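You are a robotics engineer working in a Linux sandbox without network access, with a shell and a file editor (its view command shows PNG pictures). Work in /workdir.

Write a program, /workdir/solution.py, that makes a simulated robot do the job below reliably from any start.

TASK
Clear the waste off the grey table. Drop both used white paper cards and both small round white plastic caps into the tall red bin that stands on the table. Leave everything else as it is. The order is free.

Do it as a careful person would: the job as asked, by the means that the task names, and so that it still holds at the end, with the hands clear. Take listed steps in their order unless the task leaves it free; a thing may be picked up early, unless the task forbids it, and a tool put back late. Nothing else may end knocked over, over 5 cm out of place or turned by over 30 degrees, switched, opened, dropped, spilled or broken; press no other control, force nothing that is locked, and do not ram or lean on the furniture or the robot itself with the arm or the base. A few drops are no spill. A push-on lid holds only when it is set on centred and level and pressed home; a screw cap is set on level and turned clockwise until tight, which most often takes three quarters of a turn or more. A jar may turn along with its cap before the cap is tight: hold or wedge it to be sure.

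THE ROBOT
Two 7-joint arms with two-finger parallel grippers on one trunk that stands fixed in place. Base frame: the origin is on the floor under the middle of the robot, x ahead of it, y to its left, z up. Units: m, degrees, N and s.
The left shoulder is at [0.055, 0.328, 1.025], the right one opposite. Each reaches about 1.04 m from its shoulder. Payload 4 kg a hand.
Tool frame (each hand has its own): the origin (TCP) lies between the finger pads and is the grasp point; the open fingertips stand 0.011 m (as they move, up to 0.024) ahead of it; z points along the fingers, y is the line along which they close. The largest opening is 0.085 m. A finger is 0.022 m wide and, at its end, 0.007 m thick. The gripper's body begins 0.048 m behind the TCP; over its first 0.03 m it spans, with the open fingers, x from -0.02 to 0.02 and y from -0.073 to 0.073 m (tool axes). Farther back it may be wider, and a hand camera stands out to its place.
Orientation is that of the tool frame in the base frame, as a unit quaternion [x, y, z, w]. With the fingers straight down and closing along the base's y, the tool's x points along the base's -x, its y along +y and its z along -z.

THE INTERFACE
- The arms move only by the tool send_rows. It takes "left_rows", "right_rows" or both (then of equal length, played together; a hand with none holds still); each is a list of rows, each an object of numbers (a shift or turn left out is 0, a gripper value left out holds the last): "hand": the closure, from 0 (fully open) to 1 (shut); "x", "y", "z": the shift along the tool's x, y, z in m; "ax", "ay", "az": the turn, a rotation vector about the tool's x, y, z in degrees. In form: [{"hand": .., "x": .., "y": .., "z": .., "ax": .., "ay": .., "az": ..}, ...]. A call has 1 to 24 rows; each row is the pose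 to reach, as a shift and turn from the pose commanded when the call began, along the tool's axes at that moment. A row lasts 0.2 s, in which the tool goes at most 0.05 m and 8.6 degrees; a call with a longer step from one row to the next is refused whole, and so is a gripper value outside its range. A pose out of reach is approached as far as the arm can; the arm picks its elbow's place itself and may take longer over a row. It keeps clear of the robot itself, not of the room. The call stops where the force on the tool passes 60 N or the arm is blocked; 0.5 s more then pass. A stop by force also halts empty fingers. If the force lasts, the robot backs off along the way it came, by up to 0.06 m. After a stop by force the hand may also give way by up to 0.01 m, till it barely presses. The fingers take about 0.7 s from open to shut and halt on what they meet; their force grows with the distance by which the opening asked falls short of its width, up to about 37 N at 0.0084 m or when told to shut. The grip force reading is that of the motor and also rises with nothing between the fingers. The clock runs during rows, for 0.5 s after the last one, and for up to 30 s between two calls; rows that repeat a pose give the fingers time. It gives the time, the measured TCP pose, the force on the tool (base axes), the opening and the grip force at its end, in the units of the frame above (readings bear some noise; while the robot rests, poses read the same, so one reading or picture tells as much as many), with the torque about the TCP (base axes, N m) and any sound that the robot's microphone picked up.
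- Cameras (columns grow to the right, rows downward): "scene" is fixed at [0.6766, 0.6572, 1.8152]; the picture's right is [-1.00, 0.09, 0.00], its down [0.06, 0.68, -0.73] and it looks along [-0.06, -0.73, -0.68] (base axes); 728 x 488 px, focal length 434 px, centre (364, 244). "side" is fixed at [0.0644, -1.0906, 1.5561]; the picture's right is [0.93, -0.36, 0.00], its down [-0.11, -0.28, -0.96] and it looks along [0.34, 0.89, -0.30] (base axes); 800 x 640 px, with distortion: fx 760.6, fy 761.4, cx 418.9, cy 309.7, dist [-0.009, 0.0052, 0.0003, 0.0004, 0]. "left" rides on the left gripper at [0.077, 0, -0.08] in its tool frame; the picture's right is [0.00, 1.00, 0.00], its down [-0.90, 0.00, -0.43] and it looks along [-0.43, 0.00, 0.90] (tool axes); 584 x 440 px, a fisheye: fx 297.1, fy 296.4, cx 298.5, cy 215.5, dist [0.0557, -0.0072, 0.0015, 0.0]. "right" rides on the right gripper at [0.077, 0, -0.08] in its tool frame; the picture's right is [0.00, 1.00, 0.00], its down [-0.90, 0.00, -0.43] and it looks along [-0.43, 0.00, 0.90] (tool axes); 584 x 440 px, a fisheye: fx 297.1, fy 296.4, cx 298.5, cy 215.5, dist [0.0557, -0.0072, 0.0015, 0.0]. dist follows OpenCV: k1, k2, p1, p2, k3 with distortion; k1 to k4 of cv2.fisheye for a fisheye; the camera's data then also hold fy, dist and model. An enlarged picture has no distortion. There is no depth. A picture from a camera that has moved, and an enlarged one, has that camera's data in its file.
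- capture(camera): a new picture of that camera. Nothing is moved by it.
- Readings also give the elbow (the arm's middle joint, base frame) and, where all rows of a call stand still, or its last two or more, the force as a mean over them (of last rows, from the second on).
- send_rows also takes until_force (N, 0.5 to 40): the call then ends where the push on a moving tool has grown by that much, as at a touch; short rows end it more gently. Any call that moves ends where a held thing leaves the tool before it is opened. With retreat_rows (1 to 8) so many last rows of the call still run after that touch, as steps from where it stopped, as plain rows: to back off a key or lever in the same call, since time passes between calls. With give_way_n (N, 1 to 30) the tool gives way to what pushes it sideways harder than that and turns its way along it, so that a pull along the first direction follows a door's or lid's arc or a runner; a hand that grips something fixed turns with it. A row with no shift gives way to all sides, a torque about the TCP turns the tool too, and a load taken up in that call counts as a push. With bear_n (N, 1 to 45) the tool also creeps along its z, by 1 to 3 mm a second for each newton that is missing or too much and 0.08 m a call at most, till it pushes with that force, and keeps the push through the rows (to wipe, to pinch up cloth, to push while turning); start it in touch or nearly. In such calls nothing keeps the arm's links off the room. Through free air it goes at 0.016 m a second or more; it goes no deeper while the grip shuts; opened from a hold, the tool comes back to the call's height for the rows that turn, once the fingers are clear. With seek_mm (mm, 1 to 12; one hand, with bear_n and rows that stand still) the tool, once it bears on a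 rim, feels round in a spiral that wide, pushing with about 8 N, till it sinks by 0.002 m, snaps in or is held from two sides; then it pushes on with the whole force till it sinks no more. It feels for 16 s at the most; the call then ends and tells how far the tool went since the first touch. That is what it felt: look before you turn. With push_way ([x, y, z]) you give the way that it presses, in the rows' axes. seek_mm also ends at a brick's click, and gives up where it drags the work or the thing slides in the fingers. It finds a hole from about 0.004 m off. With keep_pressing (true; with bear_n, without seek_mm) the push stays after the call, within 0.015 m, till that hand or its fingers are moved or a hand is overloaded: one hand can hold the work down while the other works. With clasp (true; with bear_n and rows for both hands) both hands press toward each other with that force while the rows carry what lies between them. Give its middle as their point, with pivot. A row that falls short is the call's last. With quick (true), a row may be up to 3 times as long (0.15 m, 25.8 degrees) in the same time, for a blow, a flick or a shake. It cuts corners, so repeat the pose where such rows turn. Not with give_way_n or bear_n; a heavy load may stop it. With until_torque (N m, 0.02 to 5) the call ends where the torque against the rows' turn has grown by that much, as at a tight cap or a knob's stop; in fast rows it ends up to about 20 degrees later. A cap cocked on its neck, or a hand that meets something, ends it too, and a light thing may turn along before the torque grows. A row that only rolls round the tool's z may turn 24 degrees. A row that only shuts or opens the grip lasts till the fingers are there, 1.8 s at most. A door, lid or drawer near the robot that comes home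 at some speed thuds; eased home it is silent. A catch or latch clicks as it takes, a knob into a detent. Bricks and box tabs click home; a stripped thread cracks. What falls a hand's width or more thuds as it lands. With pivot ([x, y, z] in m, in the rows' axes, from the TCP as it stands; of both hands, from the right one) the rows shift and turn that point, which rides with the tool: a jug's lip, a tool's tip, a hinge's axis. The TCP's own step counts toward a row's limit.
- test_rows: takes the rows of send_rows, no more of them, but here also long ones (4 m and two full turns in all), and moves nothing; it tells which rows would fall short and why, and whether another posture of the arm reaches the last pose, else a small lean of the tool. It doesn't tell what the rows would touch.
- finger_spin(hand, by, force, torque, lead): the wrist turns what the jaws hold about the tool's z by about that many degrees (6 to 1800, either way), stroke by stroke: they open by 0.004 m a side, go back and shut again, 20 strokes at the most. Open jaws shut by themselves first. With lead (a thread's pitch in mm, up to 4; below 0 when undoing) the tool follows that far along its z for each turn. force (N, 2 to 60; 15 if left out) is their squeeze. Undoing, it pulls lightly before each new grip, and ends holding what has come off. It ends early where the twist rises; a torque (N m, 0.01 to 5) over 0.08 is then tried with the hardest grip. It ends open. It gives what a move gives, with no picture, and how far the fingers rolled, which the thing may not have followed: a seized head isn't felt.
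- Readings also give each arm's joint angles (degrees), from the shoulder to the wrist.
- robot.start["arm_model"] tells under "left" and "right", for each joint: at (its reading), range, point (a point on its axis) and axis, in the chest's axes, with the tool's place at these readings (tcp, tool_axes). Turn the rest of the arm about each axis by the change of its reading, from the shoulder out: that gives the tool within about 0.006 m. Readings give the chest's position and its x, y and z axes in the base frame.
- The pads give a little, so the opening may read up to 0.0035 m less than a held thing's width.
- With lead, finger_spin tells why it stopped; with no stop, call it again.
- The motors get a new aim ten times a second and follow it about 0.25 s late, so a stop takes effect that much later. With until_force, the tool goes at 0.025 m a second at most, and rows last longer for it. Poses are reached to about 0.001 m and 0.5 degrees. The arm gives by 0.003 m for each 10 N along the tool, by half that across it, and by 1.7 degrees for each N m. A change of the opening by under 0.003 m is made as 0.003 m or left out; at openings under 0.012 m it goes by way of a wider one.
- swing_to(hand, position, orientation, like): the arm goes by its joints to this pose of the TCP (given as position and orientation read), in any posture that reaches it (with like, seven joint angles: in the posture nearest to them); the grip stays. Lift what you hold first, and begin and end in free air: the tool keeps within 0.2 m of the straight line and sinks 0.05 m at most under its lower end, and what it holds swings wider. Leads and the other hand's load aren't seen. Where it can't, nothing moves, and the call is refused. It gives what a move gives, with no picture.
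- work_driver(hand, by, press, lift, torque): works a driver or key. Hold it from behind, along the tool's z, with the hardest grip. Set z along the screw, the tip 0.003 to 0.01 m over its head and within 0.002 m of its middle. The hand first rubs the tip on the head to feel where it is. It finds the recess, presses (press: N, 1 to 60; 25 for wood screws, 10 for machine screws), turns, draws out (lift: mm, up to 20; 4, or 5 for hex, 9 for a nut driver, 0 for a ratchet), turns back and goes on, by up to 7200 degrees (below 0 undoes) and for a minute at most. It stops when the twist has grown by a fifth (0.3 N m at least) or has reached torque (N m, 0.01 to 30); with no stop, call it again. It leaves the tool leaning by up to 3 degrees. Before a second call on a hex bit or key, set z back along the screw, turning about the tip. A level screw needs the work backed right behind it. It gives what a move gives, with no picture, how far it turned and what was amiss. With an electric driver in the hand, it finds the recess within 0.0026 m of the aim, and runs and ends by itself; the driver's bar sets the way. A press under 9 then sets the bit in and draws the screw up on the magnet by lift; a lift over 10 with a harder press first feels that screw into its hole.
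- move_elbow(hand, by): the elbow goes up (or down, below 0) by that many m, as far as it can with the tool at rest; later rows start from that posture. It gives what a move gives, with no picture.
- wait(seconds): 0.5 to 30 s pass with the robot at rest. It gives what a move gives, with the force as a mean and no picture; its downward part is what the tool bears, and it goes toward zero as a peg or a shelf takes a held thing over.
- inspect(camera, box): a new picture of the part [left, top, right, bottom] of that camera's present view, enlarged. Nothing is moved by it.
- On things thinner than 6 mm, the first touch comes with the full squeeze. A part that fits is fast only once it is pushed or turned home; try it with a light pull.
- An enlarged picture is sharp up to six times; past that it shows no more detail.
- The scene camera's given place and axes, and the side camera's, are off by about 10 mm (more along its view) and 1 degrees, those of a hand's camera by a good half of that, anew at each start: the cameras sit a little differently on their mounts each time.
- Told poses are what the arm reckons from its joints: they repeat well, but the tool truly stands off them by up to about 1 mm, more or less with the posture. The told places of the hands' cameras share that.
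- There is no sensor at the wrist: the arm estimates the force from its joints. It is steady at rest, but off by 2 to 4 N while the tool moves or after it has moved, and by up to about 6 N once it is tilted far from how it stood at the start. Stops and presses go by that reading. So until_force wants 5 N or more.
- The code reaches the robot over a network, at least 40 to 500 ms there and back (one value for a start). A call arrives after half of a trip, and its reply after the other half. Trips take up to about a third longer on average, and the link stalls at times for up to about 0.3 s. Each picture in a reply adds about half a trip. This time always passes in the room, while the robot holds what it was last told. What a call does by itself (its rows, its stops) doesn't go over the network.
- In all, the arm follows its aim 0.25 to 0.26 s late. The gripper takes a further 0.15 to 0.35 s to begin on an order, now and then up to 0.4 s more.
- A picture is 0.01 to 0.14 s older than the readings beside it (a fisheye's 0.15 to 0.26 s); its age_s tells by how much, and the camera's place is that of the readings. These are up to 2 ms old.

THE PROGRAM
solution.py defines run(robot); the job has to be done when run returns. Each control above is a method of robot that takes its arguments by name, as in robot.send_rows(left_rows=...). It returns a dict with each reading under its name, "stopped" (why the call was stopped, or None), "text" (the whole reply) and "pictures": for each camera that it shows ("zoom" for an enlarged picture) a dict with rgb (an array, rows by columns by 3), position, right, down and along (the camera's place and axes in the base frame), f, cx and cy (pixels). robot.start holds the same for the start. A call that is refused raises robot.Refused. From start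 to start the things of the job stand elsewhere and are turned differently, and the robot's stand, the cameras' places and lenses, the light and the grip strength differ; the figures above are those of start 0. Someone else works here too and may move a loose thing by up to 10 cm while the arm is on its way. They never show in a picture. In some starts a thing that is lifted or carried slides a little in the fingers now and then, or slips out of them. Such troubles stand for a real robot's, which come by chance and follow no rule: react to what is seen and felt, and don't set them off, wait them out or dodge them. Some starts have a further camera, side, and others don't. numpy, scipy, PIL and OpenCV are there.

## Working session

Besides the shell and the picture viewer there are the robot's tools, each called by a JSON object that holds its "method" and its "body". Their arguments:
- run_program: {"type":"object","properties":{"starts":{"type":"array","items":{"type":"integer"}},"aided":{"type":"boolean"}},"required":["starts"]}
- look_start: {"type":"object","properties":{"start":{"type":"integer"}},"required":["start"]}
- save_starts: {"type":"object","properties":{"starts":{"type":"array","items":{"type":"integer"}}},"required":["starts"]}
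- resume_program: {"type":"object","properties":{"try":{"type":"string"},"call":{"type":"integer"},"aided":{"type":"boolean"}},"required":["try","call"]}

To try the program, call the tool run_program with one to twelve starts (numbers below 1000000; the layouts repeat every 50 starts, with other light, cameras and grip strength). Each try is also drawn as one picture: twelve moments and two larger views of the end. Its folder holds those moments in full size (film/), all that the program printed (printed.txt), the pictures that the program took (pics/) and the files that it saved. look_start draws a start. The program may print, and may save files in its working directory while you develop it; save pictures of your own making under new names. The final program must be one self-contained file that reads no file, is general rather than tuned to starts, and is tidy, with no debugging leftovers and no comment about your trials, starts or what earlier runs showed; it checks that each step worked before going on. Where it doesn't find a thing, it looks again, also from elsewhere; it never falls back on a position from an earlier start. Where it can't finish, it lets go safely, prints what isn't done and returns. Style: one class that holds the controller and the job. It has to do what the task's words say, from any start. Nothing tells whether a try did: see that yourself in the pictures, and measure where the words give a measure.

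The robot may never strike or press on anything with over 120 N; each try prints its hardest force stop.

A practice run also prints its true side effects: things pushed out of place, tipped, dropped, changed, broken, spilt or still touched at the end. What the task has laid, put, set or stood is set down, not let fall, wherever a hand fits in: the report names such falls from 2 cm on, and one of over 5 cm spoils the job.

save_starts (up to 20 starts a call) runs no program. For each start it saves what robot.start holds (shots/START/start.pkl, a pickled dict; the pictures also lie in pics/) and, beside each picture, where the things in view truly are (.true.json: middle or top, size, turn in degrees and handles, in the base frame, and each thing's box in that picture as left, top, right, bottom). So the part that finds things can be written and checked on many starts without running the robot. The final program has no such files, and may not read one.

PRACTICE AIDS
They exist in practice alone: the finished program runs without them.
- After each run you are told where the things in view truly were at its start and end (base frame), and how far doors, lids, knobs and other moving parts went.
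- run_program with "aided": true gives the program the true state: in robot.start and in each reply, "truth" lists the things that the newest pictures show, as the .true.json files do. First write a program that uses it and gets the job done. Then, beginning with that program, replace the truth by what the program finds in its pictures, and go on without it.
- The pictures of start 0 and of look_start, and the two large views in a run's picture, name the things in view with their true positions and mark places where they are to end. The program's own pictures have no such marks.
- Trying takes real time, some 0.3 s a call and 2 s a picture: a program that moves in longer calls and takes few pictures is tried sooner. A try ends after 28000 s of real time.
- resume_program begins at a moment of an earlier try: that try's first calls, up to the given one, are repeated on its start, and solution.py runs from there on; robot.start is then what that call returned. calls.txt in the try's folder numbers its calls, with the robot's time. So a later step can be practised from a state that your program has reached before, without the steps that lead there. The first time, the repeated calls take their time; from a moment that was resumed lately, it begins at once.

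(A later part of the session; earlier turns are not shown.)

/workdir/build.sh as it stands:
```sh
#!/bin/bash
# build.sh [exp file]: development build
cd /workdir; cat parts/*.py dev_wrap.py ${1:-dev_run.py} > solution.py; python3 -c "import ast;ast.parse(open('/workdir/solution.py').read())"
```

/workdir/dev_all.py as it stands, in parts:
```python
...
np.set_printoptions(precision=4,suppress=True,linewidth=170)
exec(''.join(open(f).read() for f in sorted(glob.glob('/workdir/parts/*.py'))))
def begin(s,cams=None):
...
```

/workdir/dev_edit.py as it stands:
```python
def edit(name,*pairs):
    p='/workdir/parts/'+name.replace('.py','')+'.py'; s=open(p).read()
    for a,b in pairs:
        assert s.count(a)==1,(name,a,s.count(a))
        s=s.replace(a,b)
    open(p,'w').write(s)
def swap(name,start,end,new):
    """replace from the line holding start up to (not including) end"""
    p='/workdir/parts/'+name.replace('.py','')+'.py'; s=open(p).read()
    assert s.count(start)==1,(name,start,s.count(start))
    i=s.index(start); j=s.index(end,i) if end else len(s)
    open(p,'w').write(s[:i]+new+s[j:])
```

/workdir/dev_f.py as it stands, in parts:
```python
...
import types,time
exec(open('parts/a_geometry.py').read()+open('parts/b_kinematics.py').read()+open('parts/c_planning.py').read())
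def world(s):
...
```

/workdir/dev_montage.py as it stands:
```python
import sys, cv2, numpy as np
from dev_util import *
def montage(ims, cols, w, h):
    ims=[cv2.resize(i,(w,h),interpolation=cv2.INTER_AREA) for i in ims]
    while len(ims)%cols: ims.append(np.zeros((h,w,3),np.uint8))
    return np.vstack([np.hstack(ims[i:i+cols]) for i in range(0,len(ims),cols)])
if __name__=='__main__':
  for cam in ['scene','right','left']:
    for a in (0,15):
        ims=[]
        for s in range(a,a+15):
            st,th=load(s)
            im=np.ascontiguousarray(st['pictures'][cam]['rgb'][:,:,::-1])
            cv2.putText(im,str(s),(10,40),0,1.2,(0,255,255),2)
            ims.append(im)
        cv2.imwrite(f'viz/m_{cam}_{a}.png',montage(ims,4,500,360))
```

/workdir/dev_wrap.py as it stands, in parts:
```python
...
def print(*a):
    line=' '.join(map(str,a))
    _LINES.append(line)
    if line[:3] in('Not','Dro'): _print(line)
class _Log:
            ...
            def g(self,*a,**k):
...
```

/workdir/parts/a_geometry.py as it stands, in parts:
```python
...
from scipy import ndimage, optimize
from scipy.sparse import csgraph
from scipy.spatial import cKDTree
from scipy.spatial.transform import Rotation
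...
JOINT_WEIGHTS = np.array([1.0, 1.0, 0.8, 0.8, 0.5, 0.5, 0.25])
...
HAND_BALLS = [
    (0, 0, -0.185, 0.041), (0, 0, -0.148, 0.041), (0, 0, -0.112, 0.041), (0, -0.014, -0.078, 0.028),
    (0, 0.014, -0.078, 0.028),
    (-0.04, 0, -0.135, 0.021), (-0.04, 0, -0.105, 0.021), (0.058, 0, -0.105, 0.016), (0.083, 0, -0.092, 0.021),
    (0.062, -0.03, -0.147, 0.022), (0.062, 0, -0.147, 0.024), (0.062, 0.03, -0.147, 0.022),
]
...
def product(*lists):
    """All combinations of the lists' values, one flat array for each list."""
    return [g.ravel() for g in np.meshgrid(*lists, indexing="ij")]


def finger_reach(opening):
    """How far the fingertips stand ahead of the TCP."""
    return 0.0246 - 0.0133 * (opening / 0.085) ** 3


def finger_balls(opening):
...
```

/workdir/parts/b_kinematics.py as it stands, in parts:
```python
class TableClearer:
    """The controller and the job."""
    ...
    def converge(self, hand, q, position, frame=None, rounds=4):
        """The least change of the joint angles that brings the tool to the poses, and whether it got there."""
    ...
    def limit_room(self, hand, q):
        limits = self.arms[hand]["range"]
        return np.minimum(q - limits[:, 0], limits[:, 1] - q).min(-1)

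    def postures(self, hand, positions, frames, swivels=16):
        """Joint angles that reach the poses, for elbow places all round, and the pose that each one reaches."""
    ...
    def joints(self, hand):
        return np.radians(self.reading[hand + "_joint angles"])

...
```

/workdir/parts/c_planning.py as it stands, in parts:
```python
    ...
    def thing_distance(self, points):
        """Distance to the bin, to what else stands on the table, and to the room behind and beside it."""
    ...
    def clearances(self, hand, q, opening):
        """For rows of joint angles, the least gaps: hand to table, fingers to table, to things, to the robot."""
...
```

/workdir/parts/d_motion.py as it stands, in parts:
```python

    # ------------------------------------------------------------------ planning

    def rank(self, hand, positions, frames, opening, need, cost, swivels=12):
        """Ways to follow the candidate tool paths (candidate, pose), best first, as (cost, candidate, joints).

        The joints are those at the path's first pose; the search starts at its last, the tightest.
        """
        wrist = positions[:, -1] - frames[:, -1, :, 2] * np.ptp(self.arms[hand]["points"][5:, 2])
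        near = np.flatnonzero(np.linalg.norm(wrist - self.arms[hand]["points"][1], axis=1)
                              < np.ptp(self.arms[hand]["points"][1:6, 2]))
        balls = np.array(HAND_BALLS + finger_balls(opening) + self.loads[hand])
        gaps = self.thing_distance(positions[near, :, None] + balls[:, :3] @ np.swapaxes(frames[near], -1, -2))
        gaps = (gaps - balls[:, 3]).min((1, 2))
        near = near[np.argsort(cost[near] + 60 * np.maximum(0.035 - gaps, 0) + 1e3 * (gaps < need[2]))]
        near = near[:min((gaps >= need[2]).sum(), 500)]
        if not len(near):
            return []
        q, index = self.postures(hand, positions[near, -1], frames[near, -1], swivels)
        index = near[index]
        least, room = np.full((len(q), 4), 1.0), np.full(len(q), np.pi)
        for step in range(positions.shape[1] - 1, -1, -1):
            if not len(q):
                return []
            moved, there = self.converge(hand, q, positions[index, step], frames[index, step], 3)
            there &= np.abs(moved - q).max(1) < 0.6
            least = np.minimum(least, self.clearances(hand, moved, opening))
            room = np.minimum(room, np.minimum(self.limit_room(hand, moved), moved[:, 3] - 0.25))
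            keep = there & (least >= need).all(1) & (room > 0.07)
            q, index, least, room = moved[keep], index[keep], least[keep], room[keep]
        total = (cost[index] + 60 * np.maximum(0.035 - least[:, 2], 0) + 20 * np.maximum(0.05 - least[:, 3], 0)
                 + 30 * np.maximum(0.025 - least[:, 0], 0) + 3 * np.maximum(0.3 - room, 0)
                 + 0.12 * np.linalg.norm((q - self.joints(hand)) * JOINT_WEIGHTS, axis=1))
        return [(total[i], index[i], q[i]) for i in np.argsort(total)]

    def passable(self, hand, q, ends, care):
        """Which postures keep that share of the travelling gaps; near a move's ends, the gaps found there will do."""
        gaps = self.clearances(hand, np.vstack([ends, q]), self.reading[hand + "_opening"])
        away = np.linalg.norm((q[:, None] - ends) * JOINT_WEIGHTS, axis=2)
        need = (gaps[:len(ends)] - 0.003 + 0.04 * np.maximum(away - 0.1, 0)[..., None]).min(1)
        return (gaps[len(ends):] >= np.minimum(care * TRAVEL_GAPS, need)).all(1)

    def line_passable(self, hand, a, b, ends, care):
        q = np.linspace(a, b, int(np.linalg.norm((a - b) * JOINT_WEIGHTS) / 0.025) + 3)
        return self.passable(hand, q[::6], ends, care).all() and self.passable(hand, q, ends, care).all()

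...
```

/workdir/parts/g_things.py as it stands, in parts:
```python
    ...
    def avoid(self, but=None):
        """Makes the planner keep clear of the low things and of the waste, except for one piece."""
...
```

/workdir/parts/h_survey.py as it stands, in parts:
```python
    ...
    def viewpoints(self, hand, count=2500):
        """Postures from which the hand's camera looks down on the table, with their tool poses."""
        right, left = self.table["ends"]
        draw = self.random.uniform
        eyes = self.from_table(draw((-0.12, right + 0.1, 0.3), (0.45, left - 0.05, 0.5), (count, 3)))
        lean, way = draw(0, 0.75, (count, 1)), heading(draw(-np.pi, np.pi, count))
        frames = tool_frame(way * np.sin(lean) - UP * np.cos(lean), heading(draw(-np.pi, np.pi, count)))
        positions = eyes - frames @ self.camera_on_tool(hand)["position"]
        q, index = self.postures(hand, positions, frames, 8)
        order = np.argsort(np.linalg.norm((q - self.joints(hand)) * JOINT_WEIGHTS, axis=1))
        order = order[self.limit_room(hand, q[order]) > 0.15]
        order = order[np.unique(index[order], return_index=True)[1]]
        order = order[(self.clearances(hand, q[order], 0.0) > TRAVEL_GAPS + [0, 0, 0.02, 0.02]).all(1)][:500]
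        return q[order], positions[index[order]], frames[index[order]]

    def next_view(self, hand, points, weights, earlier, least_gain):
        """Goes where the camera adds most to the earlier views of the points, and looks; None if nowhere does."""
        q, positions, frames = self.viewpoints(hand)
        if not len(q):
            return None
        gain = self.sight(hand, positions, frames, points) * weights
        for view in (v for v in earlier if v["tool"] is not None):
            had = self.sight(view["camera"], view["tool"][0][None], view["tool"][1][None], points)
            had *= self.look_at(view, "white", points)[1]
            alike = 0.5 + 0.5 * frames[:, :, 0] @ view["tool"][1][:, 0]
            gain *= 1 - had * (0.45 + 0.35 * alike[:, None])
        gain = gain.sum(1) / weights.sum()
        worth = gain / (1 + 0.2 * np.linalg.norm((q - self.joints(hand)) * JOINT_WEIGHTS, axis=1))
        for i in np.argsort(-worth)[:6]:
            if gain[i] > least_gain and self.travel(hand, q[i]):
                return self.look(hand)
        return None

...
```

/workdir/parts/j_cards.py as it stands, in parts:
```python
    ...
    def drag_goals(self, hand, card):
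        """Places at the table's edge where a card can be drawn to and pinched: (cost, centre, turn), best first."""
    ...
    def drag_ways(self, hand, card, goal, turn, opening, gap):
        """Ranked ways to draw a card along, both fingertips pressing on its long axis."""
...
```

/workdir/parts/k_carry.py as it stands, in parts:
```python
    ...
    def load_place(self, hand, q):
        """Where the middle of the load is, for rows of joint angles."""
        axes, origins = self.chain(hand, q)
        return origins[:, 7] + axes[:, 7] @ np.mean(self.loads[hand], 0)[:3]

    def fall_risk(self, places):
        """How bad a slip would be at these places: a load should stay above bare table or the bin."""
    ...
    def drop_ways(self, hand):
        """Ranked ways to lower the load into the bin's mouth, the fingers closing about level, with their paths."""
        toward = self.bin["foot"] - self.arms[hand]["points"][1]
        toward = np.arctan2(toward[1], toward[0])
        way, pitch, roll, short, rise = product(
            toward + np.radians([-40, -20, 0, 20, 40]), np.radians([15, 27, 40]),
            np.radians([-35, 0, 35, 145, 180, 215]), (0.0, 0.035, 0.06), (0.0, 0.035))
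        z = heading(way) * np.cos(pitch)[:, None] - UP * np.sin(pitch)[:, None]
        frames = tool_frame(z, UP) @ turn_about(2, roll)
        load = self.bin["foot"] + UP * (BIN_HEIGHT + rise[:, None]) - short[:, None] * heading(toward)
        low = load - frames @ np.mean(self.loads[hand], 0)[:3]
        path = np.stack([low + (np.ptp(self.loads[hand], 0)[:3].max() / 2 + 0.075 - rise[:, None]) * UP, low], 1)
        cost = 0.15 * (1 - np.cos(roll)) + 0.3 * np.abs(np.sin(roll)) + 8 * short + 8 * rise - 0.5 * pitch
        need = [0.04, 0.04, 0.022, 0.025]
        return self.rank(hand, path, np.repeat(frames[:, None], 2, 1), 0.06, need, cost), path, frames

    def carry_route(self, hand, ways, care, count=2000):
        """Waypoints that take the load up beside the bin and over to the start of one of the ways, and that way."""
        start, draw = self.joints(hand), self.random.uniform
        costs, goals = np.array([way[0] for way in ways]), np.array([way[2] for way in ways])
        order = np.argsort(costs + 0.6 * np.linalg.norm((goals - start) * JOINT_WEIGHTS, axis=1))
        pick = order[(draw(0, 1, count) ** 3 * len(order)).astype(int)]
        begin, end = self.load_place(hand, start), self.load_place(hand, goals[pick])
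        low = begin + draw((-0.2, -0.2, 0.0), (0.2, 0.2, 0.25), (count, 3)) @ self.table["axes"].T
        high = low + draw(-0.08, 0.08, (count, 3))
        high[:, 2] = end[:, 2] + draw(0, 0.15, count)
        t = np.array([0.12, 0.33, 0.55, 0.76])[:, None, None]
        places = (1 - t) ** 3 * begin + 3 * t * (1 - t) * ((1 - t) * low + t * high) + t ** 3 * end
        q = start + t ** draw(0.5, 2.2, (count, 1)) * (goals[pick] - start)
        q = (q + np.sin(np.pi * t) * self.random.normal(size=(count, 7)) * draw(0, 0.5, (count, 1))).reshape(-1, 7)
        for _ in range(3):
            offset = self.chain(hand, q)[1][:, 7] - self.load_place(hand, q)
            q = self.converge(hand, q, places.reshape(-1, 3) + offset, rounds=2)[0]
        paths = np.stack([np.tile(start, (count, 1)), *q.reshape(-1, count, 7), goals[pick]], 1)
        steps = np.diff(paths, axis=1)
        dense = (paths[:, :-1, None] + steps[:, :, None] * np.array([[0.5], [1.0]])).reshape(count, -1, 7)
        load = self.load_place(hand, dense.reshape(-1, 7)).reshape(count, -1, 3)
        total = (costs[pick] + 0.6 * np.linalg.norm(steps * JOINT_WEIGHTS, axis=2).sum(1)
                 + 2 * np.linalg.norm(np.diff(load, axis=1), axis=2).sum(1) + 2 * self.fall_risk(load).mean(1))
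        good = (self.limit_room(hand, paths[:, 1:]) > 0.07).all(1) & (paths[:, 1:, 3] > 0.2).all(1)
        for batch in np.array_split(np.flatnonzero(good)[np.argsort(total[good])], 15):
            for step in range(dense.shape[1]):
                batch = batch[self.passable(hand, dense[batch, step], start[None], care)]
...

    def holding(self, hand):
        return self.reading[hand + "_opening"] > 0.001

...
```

```bash
cd /workdir && cp parts/d_motion.py /tmp/d_motion_old.py && cat > /tmp/e.py <<'E'
import sys; sys.path.insert(0,'/workdir')
from dev_edit import *
swap('d_motion','    def rank(','    def passable(','''    def rank(self, hand, positions, frames, opening, need, cost, swivels=12):
        """Ways to follow the candidate tool paths (candidate, pose), best first, as (cost, candidate, first joints)."""
        chain = self.arms[hand]["points"]
        wrist = positions[:, -1] - frames[:, -1, :, 2] * np.ptp(chain[5:, 2])
        near = np.flatnonzero(np.linalg.norm(wrist - chain[1], axis=1) < np.ptp(chain[1:6, 2]))
        balls = np.array(HAND_BALLS + finger_balls(opening) + self.loads[hand])
        gaps = self.thing_distance(positions[near, :, None] + balls[:, :3] @ np.swapaxes(frames[near], -1, -2))
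        gaps = (gaps - balls[:, 3]).min((1, 2))
        near, gaps = near[gaps >= need[2]], gaps[gaps >= need[2]]
        near, ways = near[np.argsort(cost[near] + 60 * np.maximum(0.035 - gaps, 0))], []
        for first in range(0, min(len(near), 2000), 500):
            if len(ways) < 30:
                batch = near[first:first + 500]
                ways += [(extra + cost[batch[i]], batch[i], q) for extra, i, q in
                         self.follow(hand, positions[batch], frames[batch], opening, need, swivels)]
        return sorted(ways, key=lambda way: way[0])

    def follow(self, hand, positions, frames, opening, need, swivels):
        """The postures in which the arm can follow tool paths with the needed gaps: (cost, path, first joints)."""
        q, index = self.postures(hand, positions[:, -1], frames[:, -1], swivels)
        least, room = np.full((len(q), 4), 1.0), np.full(len(q), np.pi)
        for step in range(positions.shape[1] - 1, -1, -1):
            if not len(q):
                return []
            moved, there = self.converge(hand, q, positions[index, step], frames[index, step], 3)
            there &= np.abs(moved - q).max(1) < 0.6
            least = np.minimum(least, self.clearances(hand, moved, opening))
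            room = np.minimum(room, np.minimum(self.limit_room(hand, moved), moved[:, 3] - 0.25))
            keep = there & (least >= need).all(1) & (room > 0.07)
            q, index, least, room = moved[keep], index[keep], least[keep], room[keep]
        cost = (60 * np.maximum(0.035 - least[:, 2], 0) + 20 * np.maximum(0.05 - least[:, 3], 0)
                + 30 * np.maximum(0.025 - least[:, 0], 0) + 3 * np.maximum(0.3 - room, 0)
                + 0.12 * joint_distance(q, self.joints(hand)))
        return list(zip(cost, index, q))

''')
swap('d_motion','    def line_passable(','    # ---------------------------------------------------------------','''    def sift(self, hand, paths, ends, care):
        """The indices of the joint paths (path, waypoint) that pass a coarse check of their gaps."""
        kept = np.arange(len(paths))
        for share in (0.5, 0.25, 0.75, 0.1, 0.9):
            for leg in range(paths.shape[1] - 1):
                q = (1 - share) * paths[kept, leg] + share * paths[kept, leg + 1]
                kept = kept[self.passable(hand, q, ends, care)]
        return kept

    def first_clear(self, hand, paths, ends, care):
        """The index of the first of the joint paths that keeps its gaps all along, or None."""
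        for batch in np.array_split(np.arange(len(paths)), len(paths) // 100 + 1):
            for i in batch[self.sift(hand, paths[batch], ends, care)][:12]:
                q = np.vstack([np.linspace(a, b, int(joint_distance(a, b) / 0.025) + 2)
                               for a, b in zip(paths[i], paths[i, 1:])])
                if self.passable(hand, q[::5], ends, care).all() and self.passable(hand, q, ends, care).all():
                    return i
        return None

    def route(self, hand, goal):
        """Joint waypoints from the present posture to the goal that keep clear of everything, or None."""
        ends, limits = np.array([self.joints(hand), goal]), self.arms[hand]["range"]
        if self.first_clear(hand, ends[None], ends, 1.0) is not None:
            return [goal]
        for count, spread, care in ((500, 0.5, 1.0), (1500, 1.0, 1.0), (1500, 1.0, 0.6)):
            share = np.clip(self.random.uniform(-0.25, 1.25, (count, 1)), 0, 1)
            q = ends[0] + share * (ends[1] - ends[0])
            q += self.random.normal(size=q.shape) * self.random.uniform(0.1, spread, share.shape)
            q = np.clip(q, limits[:, 0] + 0.1, limits[:, 1] - 0.1)
            q = q[self.passable(hand, q, ends, care)]
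            i, j = product(*(self.sift(hand, np.stack(np.broadcast_arrays(end, q), 1), ends, care) for end in ends))
            length = joint_distance(ends[0], q)[i] + joint_distance(q[i], q[j]) + joint_distance(q, ends[1])[j]
            order = np.argsort(length + 0.15 * (i != j))
            order = np.append(order[:300], self.random.permutation(order[300:len(order) // 3])[:700])
            paths = np.stack(np.broadcast_arrays(ends[0], q[i[order]], q[j[order]], goal), 1)
            best = self.first_clear(hand, paths, ends, care)
            if best is not None:
                return list(paths[best, 1 + (i == j)[order[best]]:])
        return None

''')
edit('d_motion',('away = np.linalg.norm((q[:, None] - ends) * JOINT_WEIGHTS, axis=2)','away = joint_distance(q[:, None], ends)'))
edit('a_geometry',('from scipy.sparse import csgraph\n',''),('''def finger_reach(''','''def joint_distance(a, b):
    return np.linalg.norm((a - b) * JOINT_WEIGHTS, axis=-1)


def finger_reach('''))
edit('h_survey',('np.argsort(np.linalg.norm((q - self.joints(hand)) * JOINT_WEIGHTS, axis=1))','np.argsort(joint_distance(q, self.joints(hand)))'),
 ('0.2 * np.linalg.norm((q - self.joints(hand)) * JOINT_WEIGHTS, axis=1))','0.2 * joint_distance(q, self.joints(hand)))'))
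edit('k_carry',('0.6 * np.linalg.norm((goals - start) * JOINT_WEIGHTS, axis=1))','0.6 * joint_distance(goals, start))'),
 ('np.radians([15, 27, 40])','np.radians([5, 15, 27, 40])'),('(0.0, 0.035, 0.06), (0.0, 0.035))','(0.0, 0.035, 0.06), (0.0, 0.035, 0.07))'))
swap('k_carry','        steps = np.diff(paths','    def holding(','''        dense = np.stack([(paths[:, :-1] + paths[:, 1:]) / 2, paths[:, 1:]], 2)
        load = self.load_place(hand, dense.reshape(-1, 7)).reshape(count, -1, 3)
        total = (costs[pick] + 0.6 * joint_distance(paths[:, :-1], paths[:, 1:]).sum(1)
                 + 2 * np.linalg.norm(np.diff(load, axis=1), axis=2).sum(1) + 2 * self.fall_risk(load).mean(1))
        good = (self.limit_room(hand, paths[:, 1:]) > 0.07).all(1) & (paths[:, 1:, 3] > 0.2).all(1)
        order = np.flatnonzero(good)[np.argsort(total[good])]
        best = self.first_clear(hand, paths[order], start[None], care)
        return (None, None) if best is None else (list(paths[order[best], 1:]), ways[pick[order[best]]][1])

''')
E
python /tmp/e.py; cat > dev_t.py <<'E'
from dev_all import *
d=pickle.load(open('/tmp/T1.pkl','rb')); T=TableClearer(d['robot']); T.__dict__.update(d); H='right'
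card=[t for t in T.things if t['kind']=='card' and t['at'][1]>0.1 and t['belief']>1][0]
T.avoid(but=card); g=T.drag_goals(H,card); cost,goal,turn=g[0]
W,p,f=T.drag_ways(H,card,goal,turn,0.075,0.012)
T.avoid()
for c,i,q in W[:2]+W[2:100:16]:
    t=time.time(); r=T.route(H,q); P=np.array([T.joints(H)]+(r or [])); print(round(c,2),np.degrees(q).round(0),r and len(r),'len %.1f/%.1f'%(joint_distance(P[1:],P[:-1]).sum(),joint_distance(P[0],q)),'%.1fs'%(time.time()-t))
d=pickle.load(open('/tmp/T10.pkl','rb')); T=TableClearer(d['robot']); T.__dict__.update(d)
t=time.time(); w,p,f=T.drop_ways(H); print(len(w),time.time()-t); r=T.carry_route(H,w,1.0); print(r[1],time.time()-t)
E
python dev_t.py
```

```text
0.45 [ 58.  58.  35.  41. -29.  87.  56.] 3 len 1.9/1.1 0.1s
0.45 [ 53.  56.  18.  41. -15.  84.  51.] 3 len 2.0/1.1 0.1s
0.46 [ 62.  60.  51.  42. -43.  90.  61.] 3 len 2.0/1.1 0.1s
0.61 [  67.   68.   81.   42.  -69.  100. -113.] 3 len 2.9/1.6 0.4s
0.74 [-145.  -59.  145.   41.   29.   86.   34.] None len 0.0/3.5 0.8s
0.83 [-118.  -65. -114.   39.  -56.   96. -115.] 2 len 3.8/3.7 0.1s
0.87 [  54.   55.   18.   44.  -15.   83. -130.] 3 len 2.2/1.4 0.1s
0.91 [ 67.  63.  68.  45. -56.  94.  66.] 3 len 2.0/1.3 0.2s
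0.97 [  34.   62.  -51.   43. -137.  -89.   26.] 3 len 2.9/2.3 0.2s
1356 0.27312231063842773
554 0.45563650131225586
```

```bash
cd /workdir && python -c "
from dev_edit import *
edit('d_motion',('order[300:len(order) // 3]','order[300:20000]'))
" && ./build.sh && nocap=1 python dev_k2.py 1 10 12 19 2>&1 | cut -c1-150
```

```text
1 [0.31 0.01 0.  ]
    card a=616 7723 1.6s len 2.4 u [0.02 0.05 0.09 0.12 0.18 0.31] z [0.07 0.13 0.28 0.44 0.54 0.54] off 0.00 risk 0.5
    card a=572 5298 1.2s len 1.9 u [0.02 0.01 0.01 0.05 0.13 0.31] z [0.07 0.14 0.3  0.46 0.55 0.54] off 0.00 risk 1.2
10 [0.42 0.03 0.  ]
    card a=568 4525 1.0s len 1.8 u [0.02 0.05 0.1  0.16 0.24 0.39] z [0.07 0.12 0.26 0.42 0.53 0.54] off 0.04 risk 0.1
    card a=580 4140 1.0s len 1.8 u [0.03 0.06 0.1  0.15 0.22 0.36] z [0.07 0.15 0.31 0.46 0.54 0.54] off 0.06 risk 0.1
12 [ 0.32 -0.11  0.  ]
    card a=616 11118 1.7s len 2.4 u [0.02 0.02 0.03 0.05 0.12 0.29] z [0.07 0.16 0.32 0.46 0.54 0.54] off 0.04 risk 1.3
    card a=616 10945 1.6s len 2.5 u [0.02 0.06 0.11 0.15 0.2  0.29] z [0.07 0.16 0.32 0.47 0.56 0.54] off 0.04 risk 0.1
19 [0.24 0.05 0.  ]
    card a=548 9025 2.0s len 4.6 u [ 0.02 -0.02 -0.06 -0.04  0.03  0.19] z [0.07 0.12 0.26 0.43 0.54 0.54] off 0.06 risk 4.1
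    card a=560 6949 1.6s len 2.8 u [ 0.02 -0.01 -0.04 -0.03  0.03  0.21] z [0.07 0.14 0.29 0.45 0.55 0.54] off 0.04 risk 3.2
```

{"method": "run_program", "body": {"starts": [1,11,12,14]}}

```text
start 1: the program ran to its end; ended at 338 s after 186 calls; force stops 0; side effects: none; picture: runs/011_start1/film.png
truly, at the start (base frame, m): blanking cap middle [0.545, -0.151, 0.85], turned 119.0 degrees; scrap bin middle [0.761, 0.007, 1.05], turned -92.0 degrees; blanking cap middle [0.854, -0.23, 0.85], turned -24.0 degrees; route card middle [0.496, 0.156, 0.841], turned 2.0 degrees; route card middle [0.531, -0.01, 0.841], turned -86.0 degrees; measuring jug middle [0.6, -0.38, 0.912], turned 20.0 degrees; rubber stamp middle [0.561, 0.32, 0.879], turned -90.0 degrees; bottle cap middle [0.77, -0.25, 1.023], turned -90.0 degrees; ink pad middle [0.711, 0.3, 0.848], turned -180.0 degrees
truly, at the end (base frame, m): blanking cap middle [0.666, -0.051, 0.854], turned -20.0 degrees; scrap bin middle [0.761, 0.007, 1.05], turned -92.0 degrees; blanking cap middle [0.854, -0.23, 0.85], turned -24.0 degrees; route card middle [0.705, -0.011, 0.858], turned 3.0 degrees; route card middle [0.735, 0.036, 0.85], turned 150.0 degrees
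take_cap call=44 t=98 cpu=2.5 [[0.543, -0.152]] -> False 
take_cap call=78 t=144 cpu=1.1 [[0.854, -0.232]] -> None 
take_cap call=121 t=216 cpu=1.0 [[0.854, -0.232]] -> None 
take_cap call=166 t=292 cpu=0.9 [[0.854, -0.232]] -> None 
take_cap call=170 t=300 cpu=0.0 [[0.854, -0.232]] -> None 
search call=183 t=329 cpu=3.8  -> None [('card', [0.612, 0.484], 0.1), ('cap', [0.854, -0.232], 2.0)]
Not done: 1 cap(s) still on the table could not be taken.
Dropped into the bin: 2 cards and 1 caps.

start 11: the program ran to its end; ended at 560 s after 280 calls; force stops 0; side effects: none; picture: runs/011_start11/film.png
truly, at the start (base frame, m): blanking cap middle [0.195, -0.625, 0.85], turned 53.0 degrees; scrap bin middle [0.564, -0.651, 1.05], turned -44.0 degrees; blanking cap middle [0.456, -0.82, 0.85], turned 126.0 degrees; route card middle [0.306, -0.443, 0.841], turned -138.0 degrees; route card middle [0.296, -0.681, 0.841], turned -56.0 degrees; measuring jug middle [0.156, -0.764, 0.912], turned -25.0 degrees; bottle cap middle [0.368, -0.792, 1.023], turned -135.0 degrees; gear oil bottle middle [0.368, -0.792, 0.934], turned -135.0 degrees; rusty washer middle [0.005, -0.928, 0.845], turned 135.0 degrees; scrap tin middle [-0.014, -0.933, 0.865], turned 135.0 degrees; rusty washer middle [-0.028, -0.919, 0.845], turned 135.0 degrees
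truly, at the end (base frame, m): blanking cap middle [0.57, -0.596, 0.854], turned -130.0 degrees; scrap bin middle [0.567, -0.648, 1.05], turned -45.0 degrees; blanking cap middle [0.53, -0.738, 0.854], turned -134.0 degrees; route card middle [0.601, -0.681, 0.845], turned 95.0 degrees; route card middle [0.561, -0.562, 0.859], turned -147.0 degrees; measuring jug middle [0.156, -0.764, 0.912], turned -25.0 degrees; bottle cap middle [0.368, -0.792, 1.023], turned -135.0 degrees; gear oil bottle middle [0.368, -0.792, 0.934], turned -135.0 degrees
  [60 swing_to] REFUSED it found no way there; nothing moved
take_cap call=88 t=193 cpu=7.0 [[0.455, -0.82]] -> False 
search call=93 t=201 cpu=2.5  -> None [('card', [0.296, -0.682], 2.0), ('card', [0.307, -0.443], 2.0), ('cap', [0.455, -0.82], 1.2), ('card', [0.082, -1.233], 0.1)]
  [97 swing_to] REFUSED it found no way there; nothing moved
take_card call=108 t=230 cpu=3.8 [[0.308, -0.443]] -> False 
search call=112 t=236 cpu=2.6  -> None [('card', [0.297, -0.681], 2.0), ('cap', [0.455, -0.82], 1.2), ('card', [0.082, -1.233], 0.1), ('card', [0.371, -0.471], 1.0)]
take_card call=160 t=331 cpu=1.5 [[0.297, -0.682]] -> False 
search call=164 t=337 cpu=2.7  -> None [('card', [0.296, -0.682], 1.4), ('cap', [0.456, -0.82], 2.0), ('card', [0.082, -1.233], 0.1), ('card', [0.76, -0.388], 0.3)]
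take_card call=200 t=402 cpu=1.4 [[0.296, -0.682]] -> False 
search call=204 t=408 cpu=2.8  -> None [('card', [0.297, -0.682], 1.4), ('card', [0.082, -1.233], 0.1), ('card', [0.76, -0.388], 0.3)]
search call=278 t=552 cpu=5.5  -> None [('card', [0.082, -1.233], 0.1)]
Dropped into the bin: 2 cards and 2 caps.

start 12: the program ran to its end; ended at 466 s after 197 calls; force stops 0; side effects: none; picture: runs/011_start12/film.png
truly, at the start (base frame, m): blanking cap middle [0.269, -0.768, 0.85], turned -66.0 degrees; scrap bin middle [0.501, -0.658, 1.05], turned 135.0 degrees; blanking cap middle [0.25, -0.891, 0.85], turned 126.0 degrees; route card middle [0.378, -0.451, 0.841], turned -44.0 degrees; route card middle [0.271, -0.54, 0.841], turned 120.0 degrees; bottle cap middle [0.332, -0.827, 1.023], turned -135.0 degrees; measuring jug middle [0.12, -0.799, 0.912], turned -25.0 degrees; gear oil bottle middle [0.332, -0.827, 0.934], turned -135.0 degrees
truly, at the end (base frame, m): blanking cap middle [0.46, -0.589, 0.864], turned 67.0 degrees; scrap bin middle [0.501, -0.658, 1.05], turned 135.0 degrees; blanking cap middle [0.637, -0.669, 0.864], turned 149.0 degrees; route card middle [0.536, -0.65, 0.847], turned -165.0 degrees; route card middle [0.505, -0.735, 0.845], turned -99.0 degrees; measuring jug middle [0.12, -0.799, 0.912], turned -25.0 degrees; bottle cap middle [0.332, -0.827, 1.023], turned -135.0 degrees; gear oil bottle middle [0.332, -0.827, 0.934], turned -135.0 degrees; scrap tin middle [-0.049, -0.969, 0.865], turned 135.0 degrees
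search call=196 t=460 cpu=4.1  -> None [('card', [0.829, -0.251], 0.3)]
Dropped into the bin: 2 cards and 2 caps.

start 14: the program ran to its end; ended at 404 s after 195 calls; force stops 0; side effects: none; picture: runs/011_start14/film.png
truly, at the start (base frame, m): blanking cap middle [0.485, -0.287, 0.85], turned 161.0 degrees; scrap bin middle [0.703, -0.024, 1.05], turned -92.0 degrees; blanking cap middle [0.66, -0.251, 0.85], turned -6.0 degrees; route card middle [0.49, 0.1, 0.841], turned -90.0 degrees; route card middle [0.49, -0.06, 0.841], turned -86.0 degrees; rubber stamp middle [0.52, 0.27, 0.879], turned -90.0 degrees; measuring jug middle [0.6, -0.43, 0.912], turned 20.0 degrees; bottle cap middle [0.77, -0.3, 1.023], turned -90.0 degrees; ink pad middle [0.67, 0.25, 0.848], turned -180.0 degrees
truly, at the end (base frame, m): blanking cap middle [0.65, 0.082, 0.864], turned -154.0 degrees; scrap bin middle [0.703, -0.024, 1.05], turned -92.0 degrees; blanking cap middle [0.791, -0.015, 0.854], turned -141.0 degrees; route card middle [0.749, -0.077, 0.845], turned -4.0 degrees; route card middle [0.751, 0.036, 0.845], turned 28.0 degrees
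search call=193 t=396 cpu=4.3  -> None [('card', [0.902, -0.671], 0.0)]
Dropped into the bin: 2 cards and 2 caps.
```

```bash
cd /workdir && grep -v "^bin" runs/011_start11/trace.txt | sed -n '38,215p' | grep -v "wait\]" | cut -c1-150 | awk '{ if ($0 !~ /swing_to\] t=.*op=0.0(0|37|36)/) print }' | head -150; grep "^bin" runs/011_start11/trace.txt | awk '{printf "%s;", $0}' | sed 's/bin //g; s/  */ /g' | cut -c1-1800
```

```text
  [40 swing_to] t=109 p=[0.826, -0.201, 1.22] F=[-0.8, -0.4, -0.1] op=0.0661  
  [41 swing_to] t=112 p=[0.667, -0.593, 1.349] F=[0.6, -0.2, 1.3] op=0.0661  
  [42 swing_to] t=114 p=[0.316, -0.823, 1.353] F=[1.0, -0.6, 0.2] op=0.0661  
  [43 swing_to] t=117 p=[0.21, -0.624, 0.952] F=[-1.3, -0.7, 0.0] op=0.0661  
seen_again call=45 t=119 cpu=0.3 [[0.195, -0.624]] -> True 
  [46 send_rows] t=121 p=[0.203, -0.623, 0.907] F=[-0.4, -0.8, 1.8] op=0.0661  
seen_again call=48 t=122 cpu=0.2 [[0.195, -0.624]] -> True 
  [49 send_rows] t=125 p=[0.197, -0.623, 0.868] F=[-0.2, 0.4, 0.9] op=0.0661  
  [50 send_rows] t=128 p=[0.197, -0.624, 0.868] F=[-0.5, 0.4, 0.7] op=0.0381  
  [51 send_rows] t=129 p=[0.208, -0.622, 0.952] F=[0.5, -0.7, -0.4] op=0.0381  
take_cap call=51 t=129 cpu=1.7 [[0.195, -0.624]] -> True 
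  [52 swing_to] t=132 p=[0.202, -0.625, 1.03] F=[-1.3, -1.2, 0.4] op=0.0381  
  [54 swing_to] t=136 p=[0.198, -0.627, 1.156] F=[-0.1, 0.0, 1.2] op=0.0381  
  [56 swing_to] t=139 p=[0.231, -0.627, 1.264] F=[0.0, 0.7, 0.3] op=0.0381  
  [58 swing_to] t=142 p=[0.323, -0.628, 1.332] F=[0.0, 0.0, 1.4] op=0.0381  
  [60 swing_to] REFUSED it found no way there; nothing moved
  [61 swing_to] t=147 p=[0.398, -0.627, 1.342] F=[-0.4, 0.8, 1.4] op=0.0381  
  [63 swing_to] t=149 p=[0.478, -0.625, 1.363] F=[-0.4, 0.0, 0.9] op=0.0381  
  [65 swing_to] t=152 p=[0.516, -0.626, 1.38] F=[-0.5, 0.4, -0.2] op=0.0381  
  [67 swing_to] t=153 p=[0.525, -0.628, 1.381] F=[0.1, 0.0, 0.8] op=0.0381  
  [69 swing_to] t=155 p=[0.534, -0.631, 1.345] F=[0.8, 0.2, 0.6] op=0.0381  
  [71 send_rows] t=160 p=[0.535, -0.631, 1.269] F=[-0.1, 0.4, 0.4] op=0.0381  
  [73 send_rows] t=163 p=[0.535, -0.631, 1.27] F=[-0.1, 0.9, 0.3] op=0.0595 thud 
  [75 send_rows] t=166 p=[0.535, -0.631, 1.27] F=[-0.1, 0.9, 0.5] op=0.0000  
  [76 send_rows] t=168 p=[0.536, -0.63, 1.33] F=[-0.2, -0.1, 0.7] op=0.0000  
  [78 send_rows] t=176 p=[0.535, -0.631, 1.33] F=[-0.2, -0.2, 0.8] op=0.0000  
seen_again call=83 t=184 cpu=0.3 [[0.455, -0.82]] -> True 
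  [84 send_rows] t=186 p=[0.421, -0.841, 0.904] F=[-0.2, 0.7, 2.0] op=0.0000  
seen_again call=86 t=188 cpu=0.2 [[0.455, -0.82]] -> True 
  [87 send_rows] t=191 p=[0.435, -0.833, 0.878] F=[-1.6, 1.5, 2.7] op=0.0000  stopped in row 10 (right hand): the force on the tool changed by as much
  [88 send_rows] t=193 p=[0.401, -0.854, 0.943] F=[-1.5, -0.3, 1.8] op=0.0000  
take_cap call=88 t=193 cpu=7.0 [[0.455, -0.82]] -> False 
  [89 send_rows] t=194 p=[0.401, -0.854, 0.943] F=[-1.4, -0.3, 1.6] op=0.0000  
search call=93 t=201 cpu=2.5  -> None [('card', [0.296, -0.682], 2.0), ('card', [0.307, -0.443], 2.0), ('cap', [0.455, -0.82], 1.2), ('card', [0.082, 
  [95 send_rows] t=208 p=[0.368, -0.833, 1.254] F=[-0.7, -0.4, 0.2] op=0.0000  
  [97 swing_to] REFUSED it found no way there; nothing moved
seen_again call=101 t=218 cpu=0.3 [[0.308, -0.443]] -> True 
  [102 send_rows] t=220 p=[0.307, -0.443, 0.916] F=[-0.3, -0.5, 1.7] op=0.0749  
  [103 send_rows] t=222 p=[0.307, -0.443, 0.865] F=[0.3, 0.0, 1.2] op=0.0749  
  [104 send_rows] t=224 p=[0.308, -0.443, 0.855] F=[-0.7, -0.9, 2.8] op=0.0749  stopped in row 8 (right hand): the force on the tool changed by as muc
in place 16 [-0.11 -0.08 -0.04 -0.03 -0.02  0.09]
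  [107 send_rows] t=228 p=[0.307, -0.443, 0.915] F=[0.1, -1.1, 1.0] op=0.0749  
  [108 send_rows] t=230 p=[0.307, -0.443, 0.914] F=[-0.1, -1.0, 0.8] op=0.0000  
drag_card call=108 t=230 cpu=3.8 [[0.308, -0.443]] -> False 
take_card call=108 t=230 cpu=3.8 [[0.308, -0.443]] -> False 
  [109 send_rows] t=231 p=[0.307, -0.443, 0.914] F=[0.2, -1.3, 0.8] op=0.0000  
search call=112 t=236 cpu=2.6  -> None [('card', [0.297, -0.681], 2.0), ('cap', [0.455, -0.82], 1.2), ('card', [0.082, -1.233], 0.1), ('card', [0.371,
  [114 send_rows] t=241 p=[0.353, -0.38, 1.115] F=[-1.2, -0.9, 1.2] op=0.0000  
seen_again call=120 t=261 cpu=0.3 [[0.372, -0.472]] -> True 
  [121 send_rows] t=263 p=[0.371, -0.471, 0.916] F=[-0.7, 0.4, 0.4] op=0.0749  
  [122 send_rows] t=265 p=[0.372, -0.472, 0.865] F=[-0.6, -1.3, 2.5] op=0.0749  
  [123 send_rows] t=267 p=[0.372, -0.472, 0.857] F=[-1.0, -0.8, 3.3] op=0.0752  stopped in row 7 (right hand): the force on the tool changed by as muc
in place 33 [0.51 0.52 0.58 0.61 0.68 0.74 0.78 0.82 0.82 0.83 0.92]
  [126 send_rows] t=273 p=[0.341, -0.398, 0.856] F=[0.4, -3.4, 9.8] op=0.0763  
  [127 send_rows] t=274 p=[0.34, -0.397, 0.895] F=[-0.2, -1.4, 1.3] op=0.0749  stopped in row 3 (right hand): the held thing left the tool; the comman
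  [128 send_rows] t=275 p=[0.341, -0.398, 0.916] F=[-0.2, -0.8, 0.1] op=0.0749  
  [129 send_rows] t=277 p=[0.341, -0.398, 0.916] F=[-0.4, -0.7, 0.2] op=0.0000  
seen_again call=131 t=278 cpu=0.3 [[0.343, -0.405]] -> True 
drag_card call=131 t=278 cpu=1.5 [[0.343, -0.405]] -> True 
  [132 send_rows] t=281 p=[0.341, -0.398, 0.916] F=[-0.2, -0.8, 0.1] op=0.0347  
  [133 swing_to] t=284 p=[0.212, -0.4, 0.953] F=[0.1, 0.3, -0.4] op=0.0347  
  [134 swing_to] t=286 p=[0.305, -0.288, 0.902] F=[0.1, 1.1, 0.4] op=0.0347  
  [135 send_rows] t=288 p=[0.304, -0.289, 0.841] F=[1.2, 1.4, -0.8] op=0.0347  
  [136 send_rows] t=291 p=[0.33, -0.332, 0.842] F=[0.5, 1.2, -0.6] op=0.0347  
  [137 send_rows] t=293 p=[0.33, -0.332, 0.842] F=[0.5, 1.3, -0.8] op=0.0024  
  [138 send_rows] t=295 p=[0.329, -0.332, 0.912] F=[2.2, 0.5, -0.7] op=0.0024  
take_card call=138 t=295 cpu=1.8 [[0.343, -0.405]] -> True 
  [149 send_rows] t=313 p=[0.501, -0.606, 1.346] F=[0.0, -0.4, 1.2] op=0.0024  
  [151 send_rows] t=316 p=[0.501, -0.606, 1.346] F=[0.1, -0.3, 1.1] op=0.0609 thud 
  [153 send_rows] t=319 p=[0.501, -0.606, 1.346] F=[0.0, -0.4, 1.2] op=0.0000  
  [154 send_rows] t=321 p=[0.501, -0.606, 1.406] F=[0.1, -0.4, -0.2] op=0.0000  
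  [156 send_rows] t=324 p=[0.501, -0.606, 1.406] F=[0.0, -0.2, -0.1] op=0.0000  
seen_again call=160 t=331 cpu=0.2 [[0.297, -0.682]] -> False 
drag_card call=160 t=331 cpu=1.5 [[0.297, -0.682]] -> False 
take_card call=160 t=331 cpu=1.5 [[0.297, -0.682]] -> False 
  [161 send_rows] t=333 p=[0.303, -0.678, 0.918] F=[-1.1, -0.2, 1.6] op=0.0000  
search call=164 t=337 cpu=2.7  -> None [('card', [0.296, -0.682], 1.4), ('cap', [0.456, -0.82], 2.0), ('card', [0.082, -1.233], 0.1), ('card', [0.76, 
  [166 send_rows] t=342 p=[0.24, -0.69, 1.132] F=[-0.6, 0.1, 1.4] op=0.0560  
  [167 swing_to] t=346 p=[0.274, -0.789, 1.116] F=[-1.2, 0.9, 2.8] op=0.0560  
  [168 swing_to] t=351 p=[0.458, -0.889, 1.038] F=[-0.4, -0.8, 2.0] op=0.0560  
  [169 swing_to] t=354 p=[0.449, -0.839, 0.956] F=[0.0, -0.6, 0.7] op=0.0560  
seen_again call=171 t=355 cpu=0.2 [[0.457, -0.818]] -> True 
  [172 send_rows] t=357 p=[0.452, -0.829, 0.913] F=[-1.2, -0.8, 1.5] op=0.0560  
seen_again call=174 t=358 cpu=0.2 [[0.457, -0.818]] -> True 
  [175 send_rows] t=362 p=[0.456, -0.821, 0.873] F=[-1.4, -1.0, 1.4] op=0.0560  
  [176 send_rows] t=363 p=[0.456, -0.821, 0.873] F=[-1.2, -0.9, 1.4] op=0.0385  
  [177 send_rows] t=365 p=[0.449, -0.837, 0.957] F=[-0.3, -0.4, 0.7] op=0.0385  
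take_cap call=177 t=365 cpu=0.7 [[0.457, -0.818]] -> True 
  [178 swing_to] t=368 p=[0.45, -0.869, 1.041] F=[-1.1, 0.1, 1.2] op=0.0385  
  [180 swing_to] t=370 p=[0.444, -0.898, 1.18] F=[-0.4, -0.2, 0.4] op=0.0385  
  [182 swing_to] t=373 p=[0.445, -0.882, 1.3] F=[-0.7, -1.2, 0.9] op=0.0385  
  [184 swing_to] t=377 p=[0.464, -0.808, 1.363] F=[0.8, -0.1, 0.8] op=0.0385  
  [186 swing_to] t=381 p=[0.535, -0.635, 1.345] F=[-1.1, 0.1, 1.2] op=0.0381  
  [188 send_rows] t=385 p=[0.535, -0.635, 1.304] F=[-0.7, 0.4, 1.7] op=0.0381  
  [190 send_rows] t=387 p=[0.535, -0.635, 1.305] F=[-0.6, 0.9, 1.5] op=0.0595 thud, thud 
  [192 send_rows] t=390 p=[0.535, -0.635, 1.305] F=[-0.8, 0.8, 1.5] op=0.0000  
  [193 send_rows] t=392 p=[0.535, -0.635, 1.365] F=[-1.1, 0.6, 1.5] op=0.0000  
  [195 send_rows] t=395 p=[0.534, -0.636, 1.364] F=[-1.2, 0.8, 1.8] op=0.0000  
seen_again call=200 t=402 cpu=0.2 [[0.296, -0.682]] -> False 
drag_card call=200 t=402 cpu=1.4 [[0.296, -0.682]] -> False 
take_card call=200 t=402 cpu=1.4 [[0.296, -0.682]] -> False 
  [201 send_rows] t=404 p=[0.302, -0.677, 0.918] F=[-1.6, 0.6, 1.9] op=0.0000  
search call=204 t=408 cpu=2.8  -> None [('card', [0.297, -0.682], 1.4), ('card', [0.082, -1.233], 0.1), ('card', [0.76, -0.388], 0.3)]
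  [206 send_rows] t=414 p=[0.198, -0.652, 1.093] F=[-1.4, -1.1, 0.6] op=0.0000  
seen_again call=209 t=418 cpu=0.2 [[0.296, -0.682]] -> True 
  [210 send_rows] t=420 p=[0.303, -0.678, 0.918] F=[-1.1, -0.6, 1.3] op=0.0749  
  [211 send_rows] t=422 p=[0.303, -0.678, 0.866] F=[-0.7, -0.2, 1.9] op=0.0749  
  [212 send_rows] t=424 p=[0.303, -0.678, 0.859] F=[-1.0, 0.0, 2.9] op=0.0752  stopped in row 6 (right hand): the force on the tool changed by as much
in place 30 [0.18 0.21 0.24 0.26 0.31 0.37 0.49 0.6  0.64 0.79]
  [215 send_rows] t=431 p=[0.193, -0.566, 0.858] F=[0.8, -0.9, 7.2] op=0.0759  
  [216 send_rows] t=432 p=[0.191, -0.565, 0.915] F=[-0.9, 0.9, 1.5] op=0.0749  
  [217 send_rows] t=434 p=[0.191, -0.566, 0.915] F=[-0.9, 0.9, 1.5] op=0.0000  
seen_again call=219 t=436 cpu=0.2 [[0.198, -0.595]] -> True 
drag_card call=219 t=436 cpu=1.5 [[0.198, -0.595]] -> True 
  [220 send_rows] t=440 p=[0.191, -0.566, 0.915] F=[-0.8, 0.8, 1.4] op=0.0000  
seen_again call=223 t=444 cpu=0.2 [[0.198, -0.595]] -> True 
  [224 send_rows] t=446 p=[0.202, -0.606, 0.916] F=[-1.4, -0.8, 1.6] op=0.0752  
  [225 send_rows] t=448 p=[0.202, -0.607, 0.864] F=[-0.7, -0.5, 1.8] op=0.0752  
  [226 send_rows] t=450 p=[0.201, -0.607, 0.857] F=[-0.6, -0.4, 2.0] op=0.0756  stopped in row 7 (right hand): the force on the tool changed by as muc
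in place 25 [0.12 0.19 0.22 0.24 0.26 0.3  0.38 0.65 1.03]
  [229 send_rows] t=454 p=[0.179, -0.587, 0.856] F=[1.4, -1.0, 9.3] op=0.0763  
  [230 send_rows] t=456 p=[0.177, -0.586, 0.913] F=[-0.1, 0.2, 1.9] op=0.0752  
  [231 send_rows] t=458 p=[0.177, -0.586, 0.913] F=[0.0, 0.3, 1.7] op=0.0000  
seen_again call=233 t=459 cpu=0.2 [[0.179, -0.578]] -> True 
drag_card call=233 t=459 cpu=3.8 [[0.179, -0.578]] -> True 
[-0.018 0.017 -0. ] -0.4 0.89 94;[ 0. -0. -0.] -0.0 0.91 90;[ 0. -0. -0.] -0.0 0.89 99;[ 0. -0. -0.] -0.0 0.93 88;[-0.004 0.001 0. ] -0.03 0.94 86;[-0.002 0. -0. ] -0.02 0.99 84;[ 0. -0. -0.] 0.0 0.84 70;[ 0. -0. -0.] -0.0 0.9 68;[ 0. -0. -0.] -0.0 0.89 70;[ 0. 0. -0.] -0.01 0.88 73;[ 0.001 -0. -0. ] -0.01 0.84 76;bin_load call=76 t=168 cpu=5.4 -> True ;[ 0.001 0. -0. ] -0.01 0.9 73;[ 0. -0. -0.] -0.0 0.72 69;[ 0.002 -0. -0. ] -0.02 0.86 107;[ 0. -0. -0.] -0.0 0.9 106;[ 0. -0. -0.] -0.0 0.92 106;[ 0. -0. -0.] -0.0 0.91 104;[ 0. -0. -0.] -0.0 0.89 94;[ 0.001 -0. -0. ] -0.0 0.86 81;[ 0. -0. -0.] -0.0 0.81 80;bin_load call=154 t=321 cpu=3.3 -> True ;[ 0.001 -0. -0. ] -0.0 0.85 88;[ 0. 0.003 -0. ] -0.03 0.84 92;[ 0. -0. 0.] -0.0 0.85 71;[-0. 0.002 -0. ] -0.03 0.94 67;[ 0. 0. -0.] -0.0 0.96 69;[-0. 0.001 -0. ] -0.02 0.88 73;[ 0.003 0.002 -0. ] -0.0 0.85 60;[ 0.002 0.002 -0. ] 0.0 0.87 63;bin_load call=193 t=392 cpu=2.7 -> True ;[ 0.003 0.002 -0. ] -0.01 0.84 62;[ 0. 0. -0.] -0.0 0.96 79;[ 0.002 0. -0. ] -0.0 0.86 105;[ 0.001 0.001 -0. ] -0.03 0.86 105;[-0. 0.003 -0. ] -0.04 0.96 91;[0.001 0.001 0. ] -0.0 0.94 86;[ 0.005 0.002 -0. ] -0.03 0.95 76;[ 0.006 0.002 -0. ] -0.01 0.96 73;[0.005 0.002 0. ] -0.01 0.96 74;[ 0.006 0.002 -0. ] -0.01 0.99 76;[ 0.005 0.002 -0. ] -0.02 0.97 77;[ 0.004 0.001 -0. ] -0.02 0.91 81;bin_load call=265 t=521 cpu=5.6 -> True ;
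```

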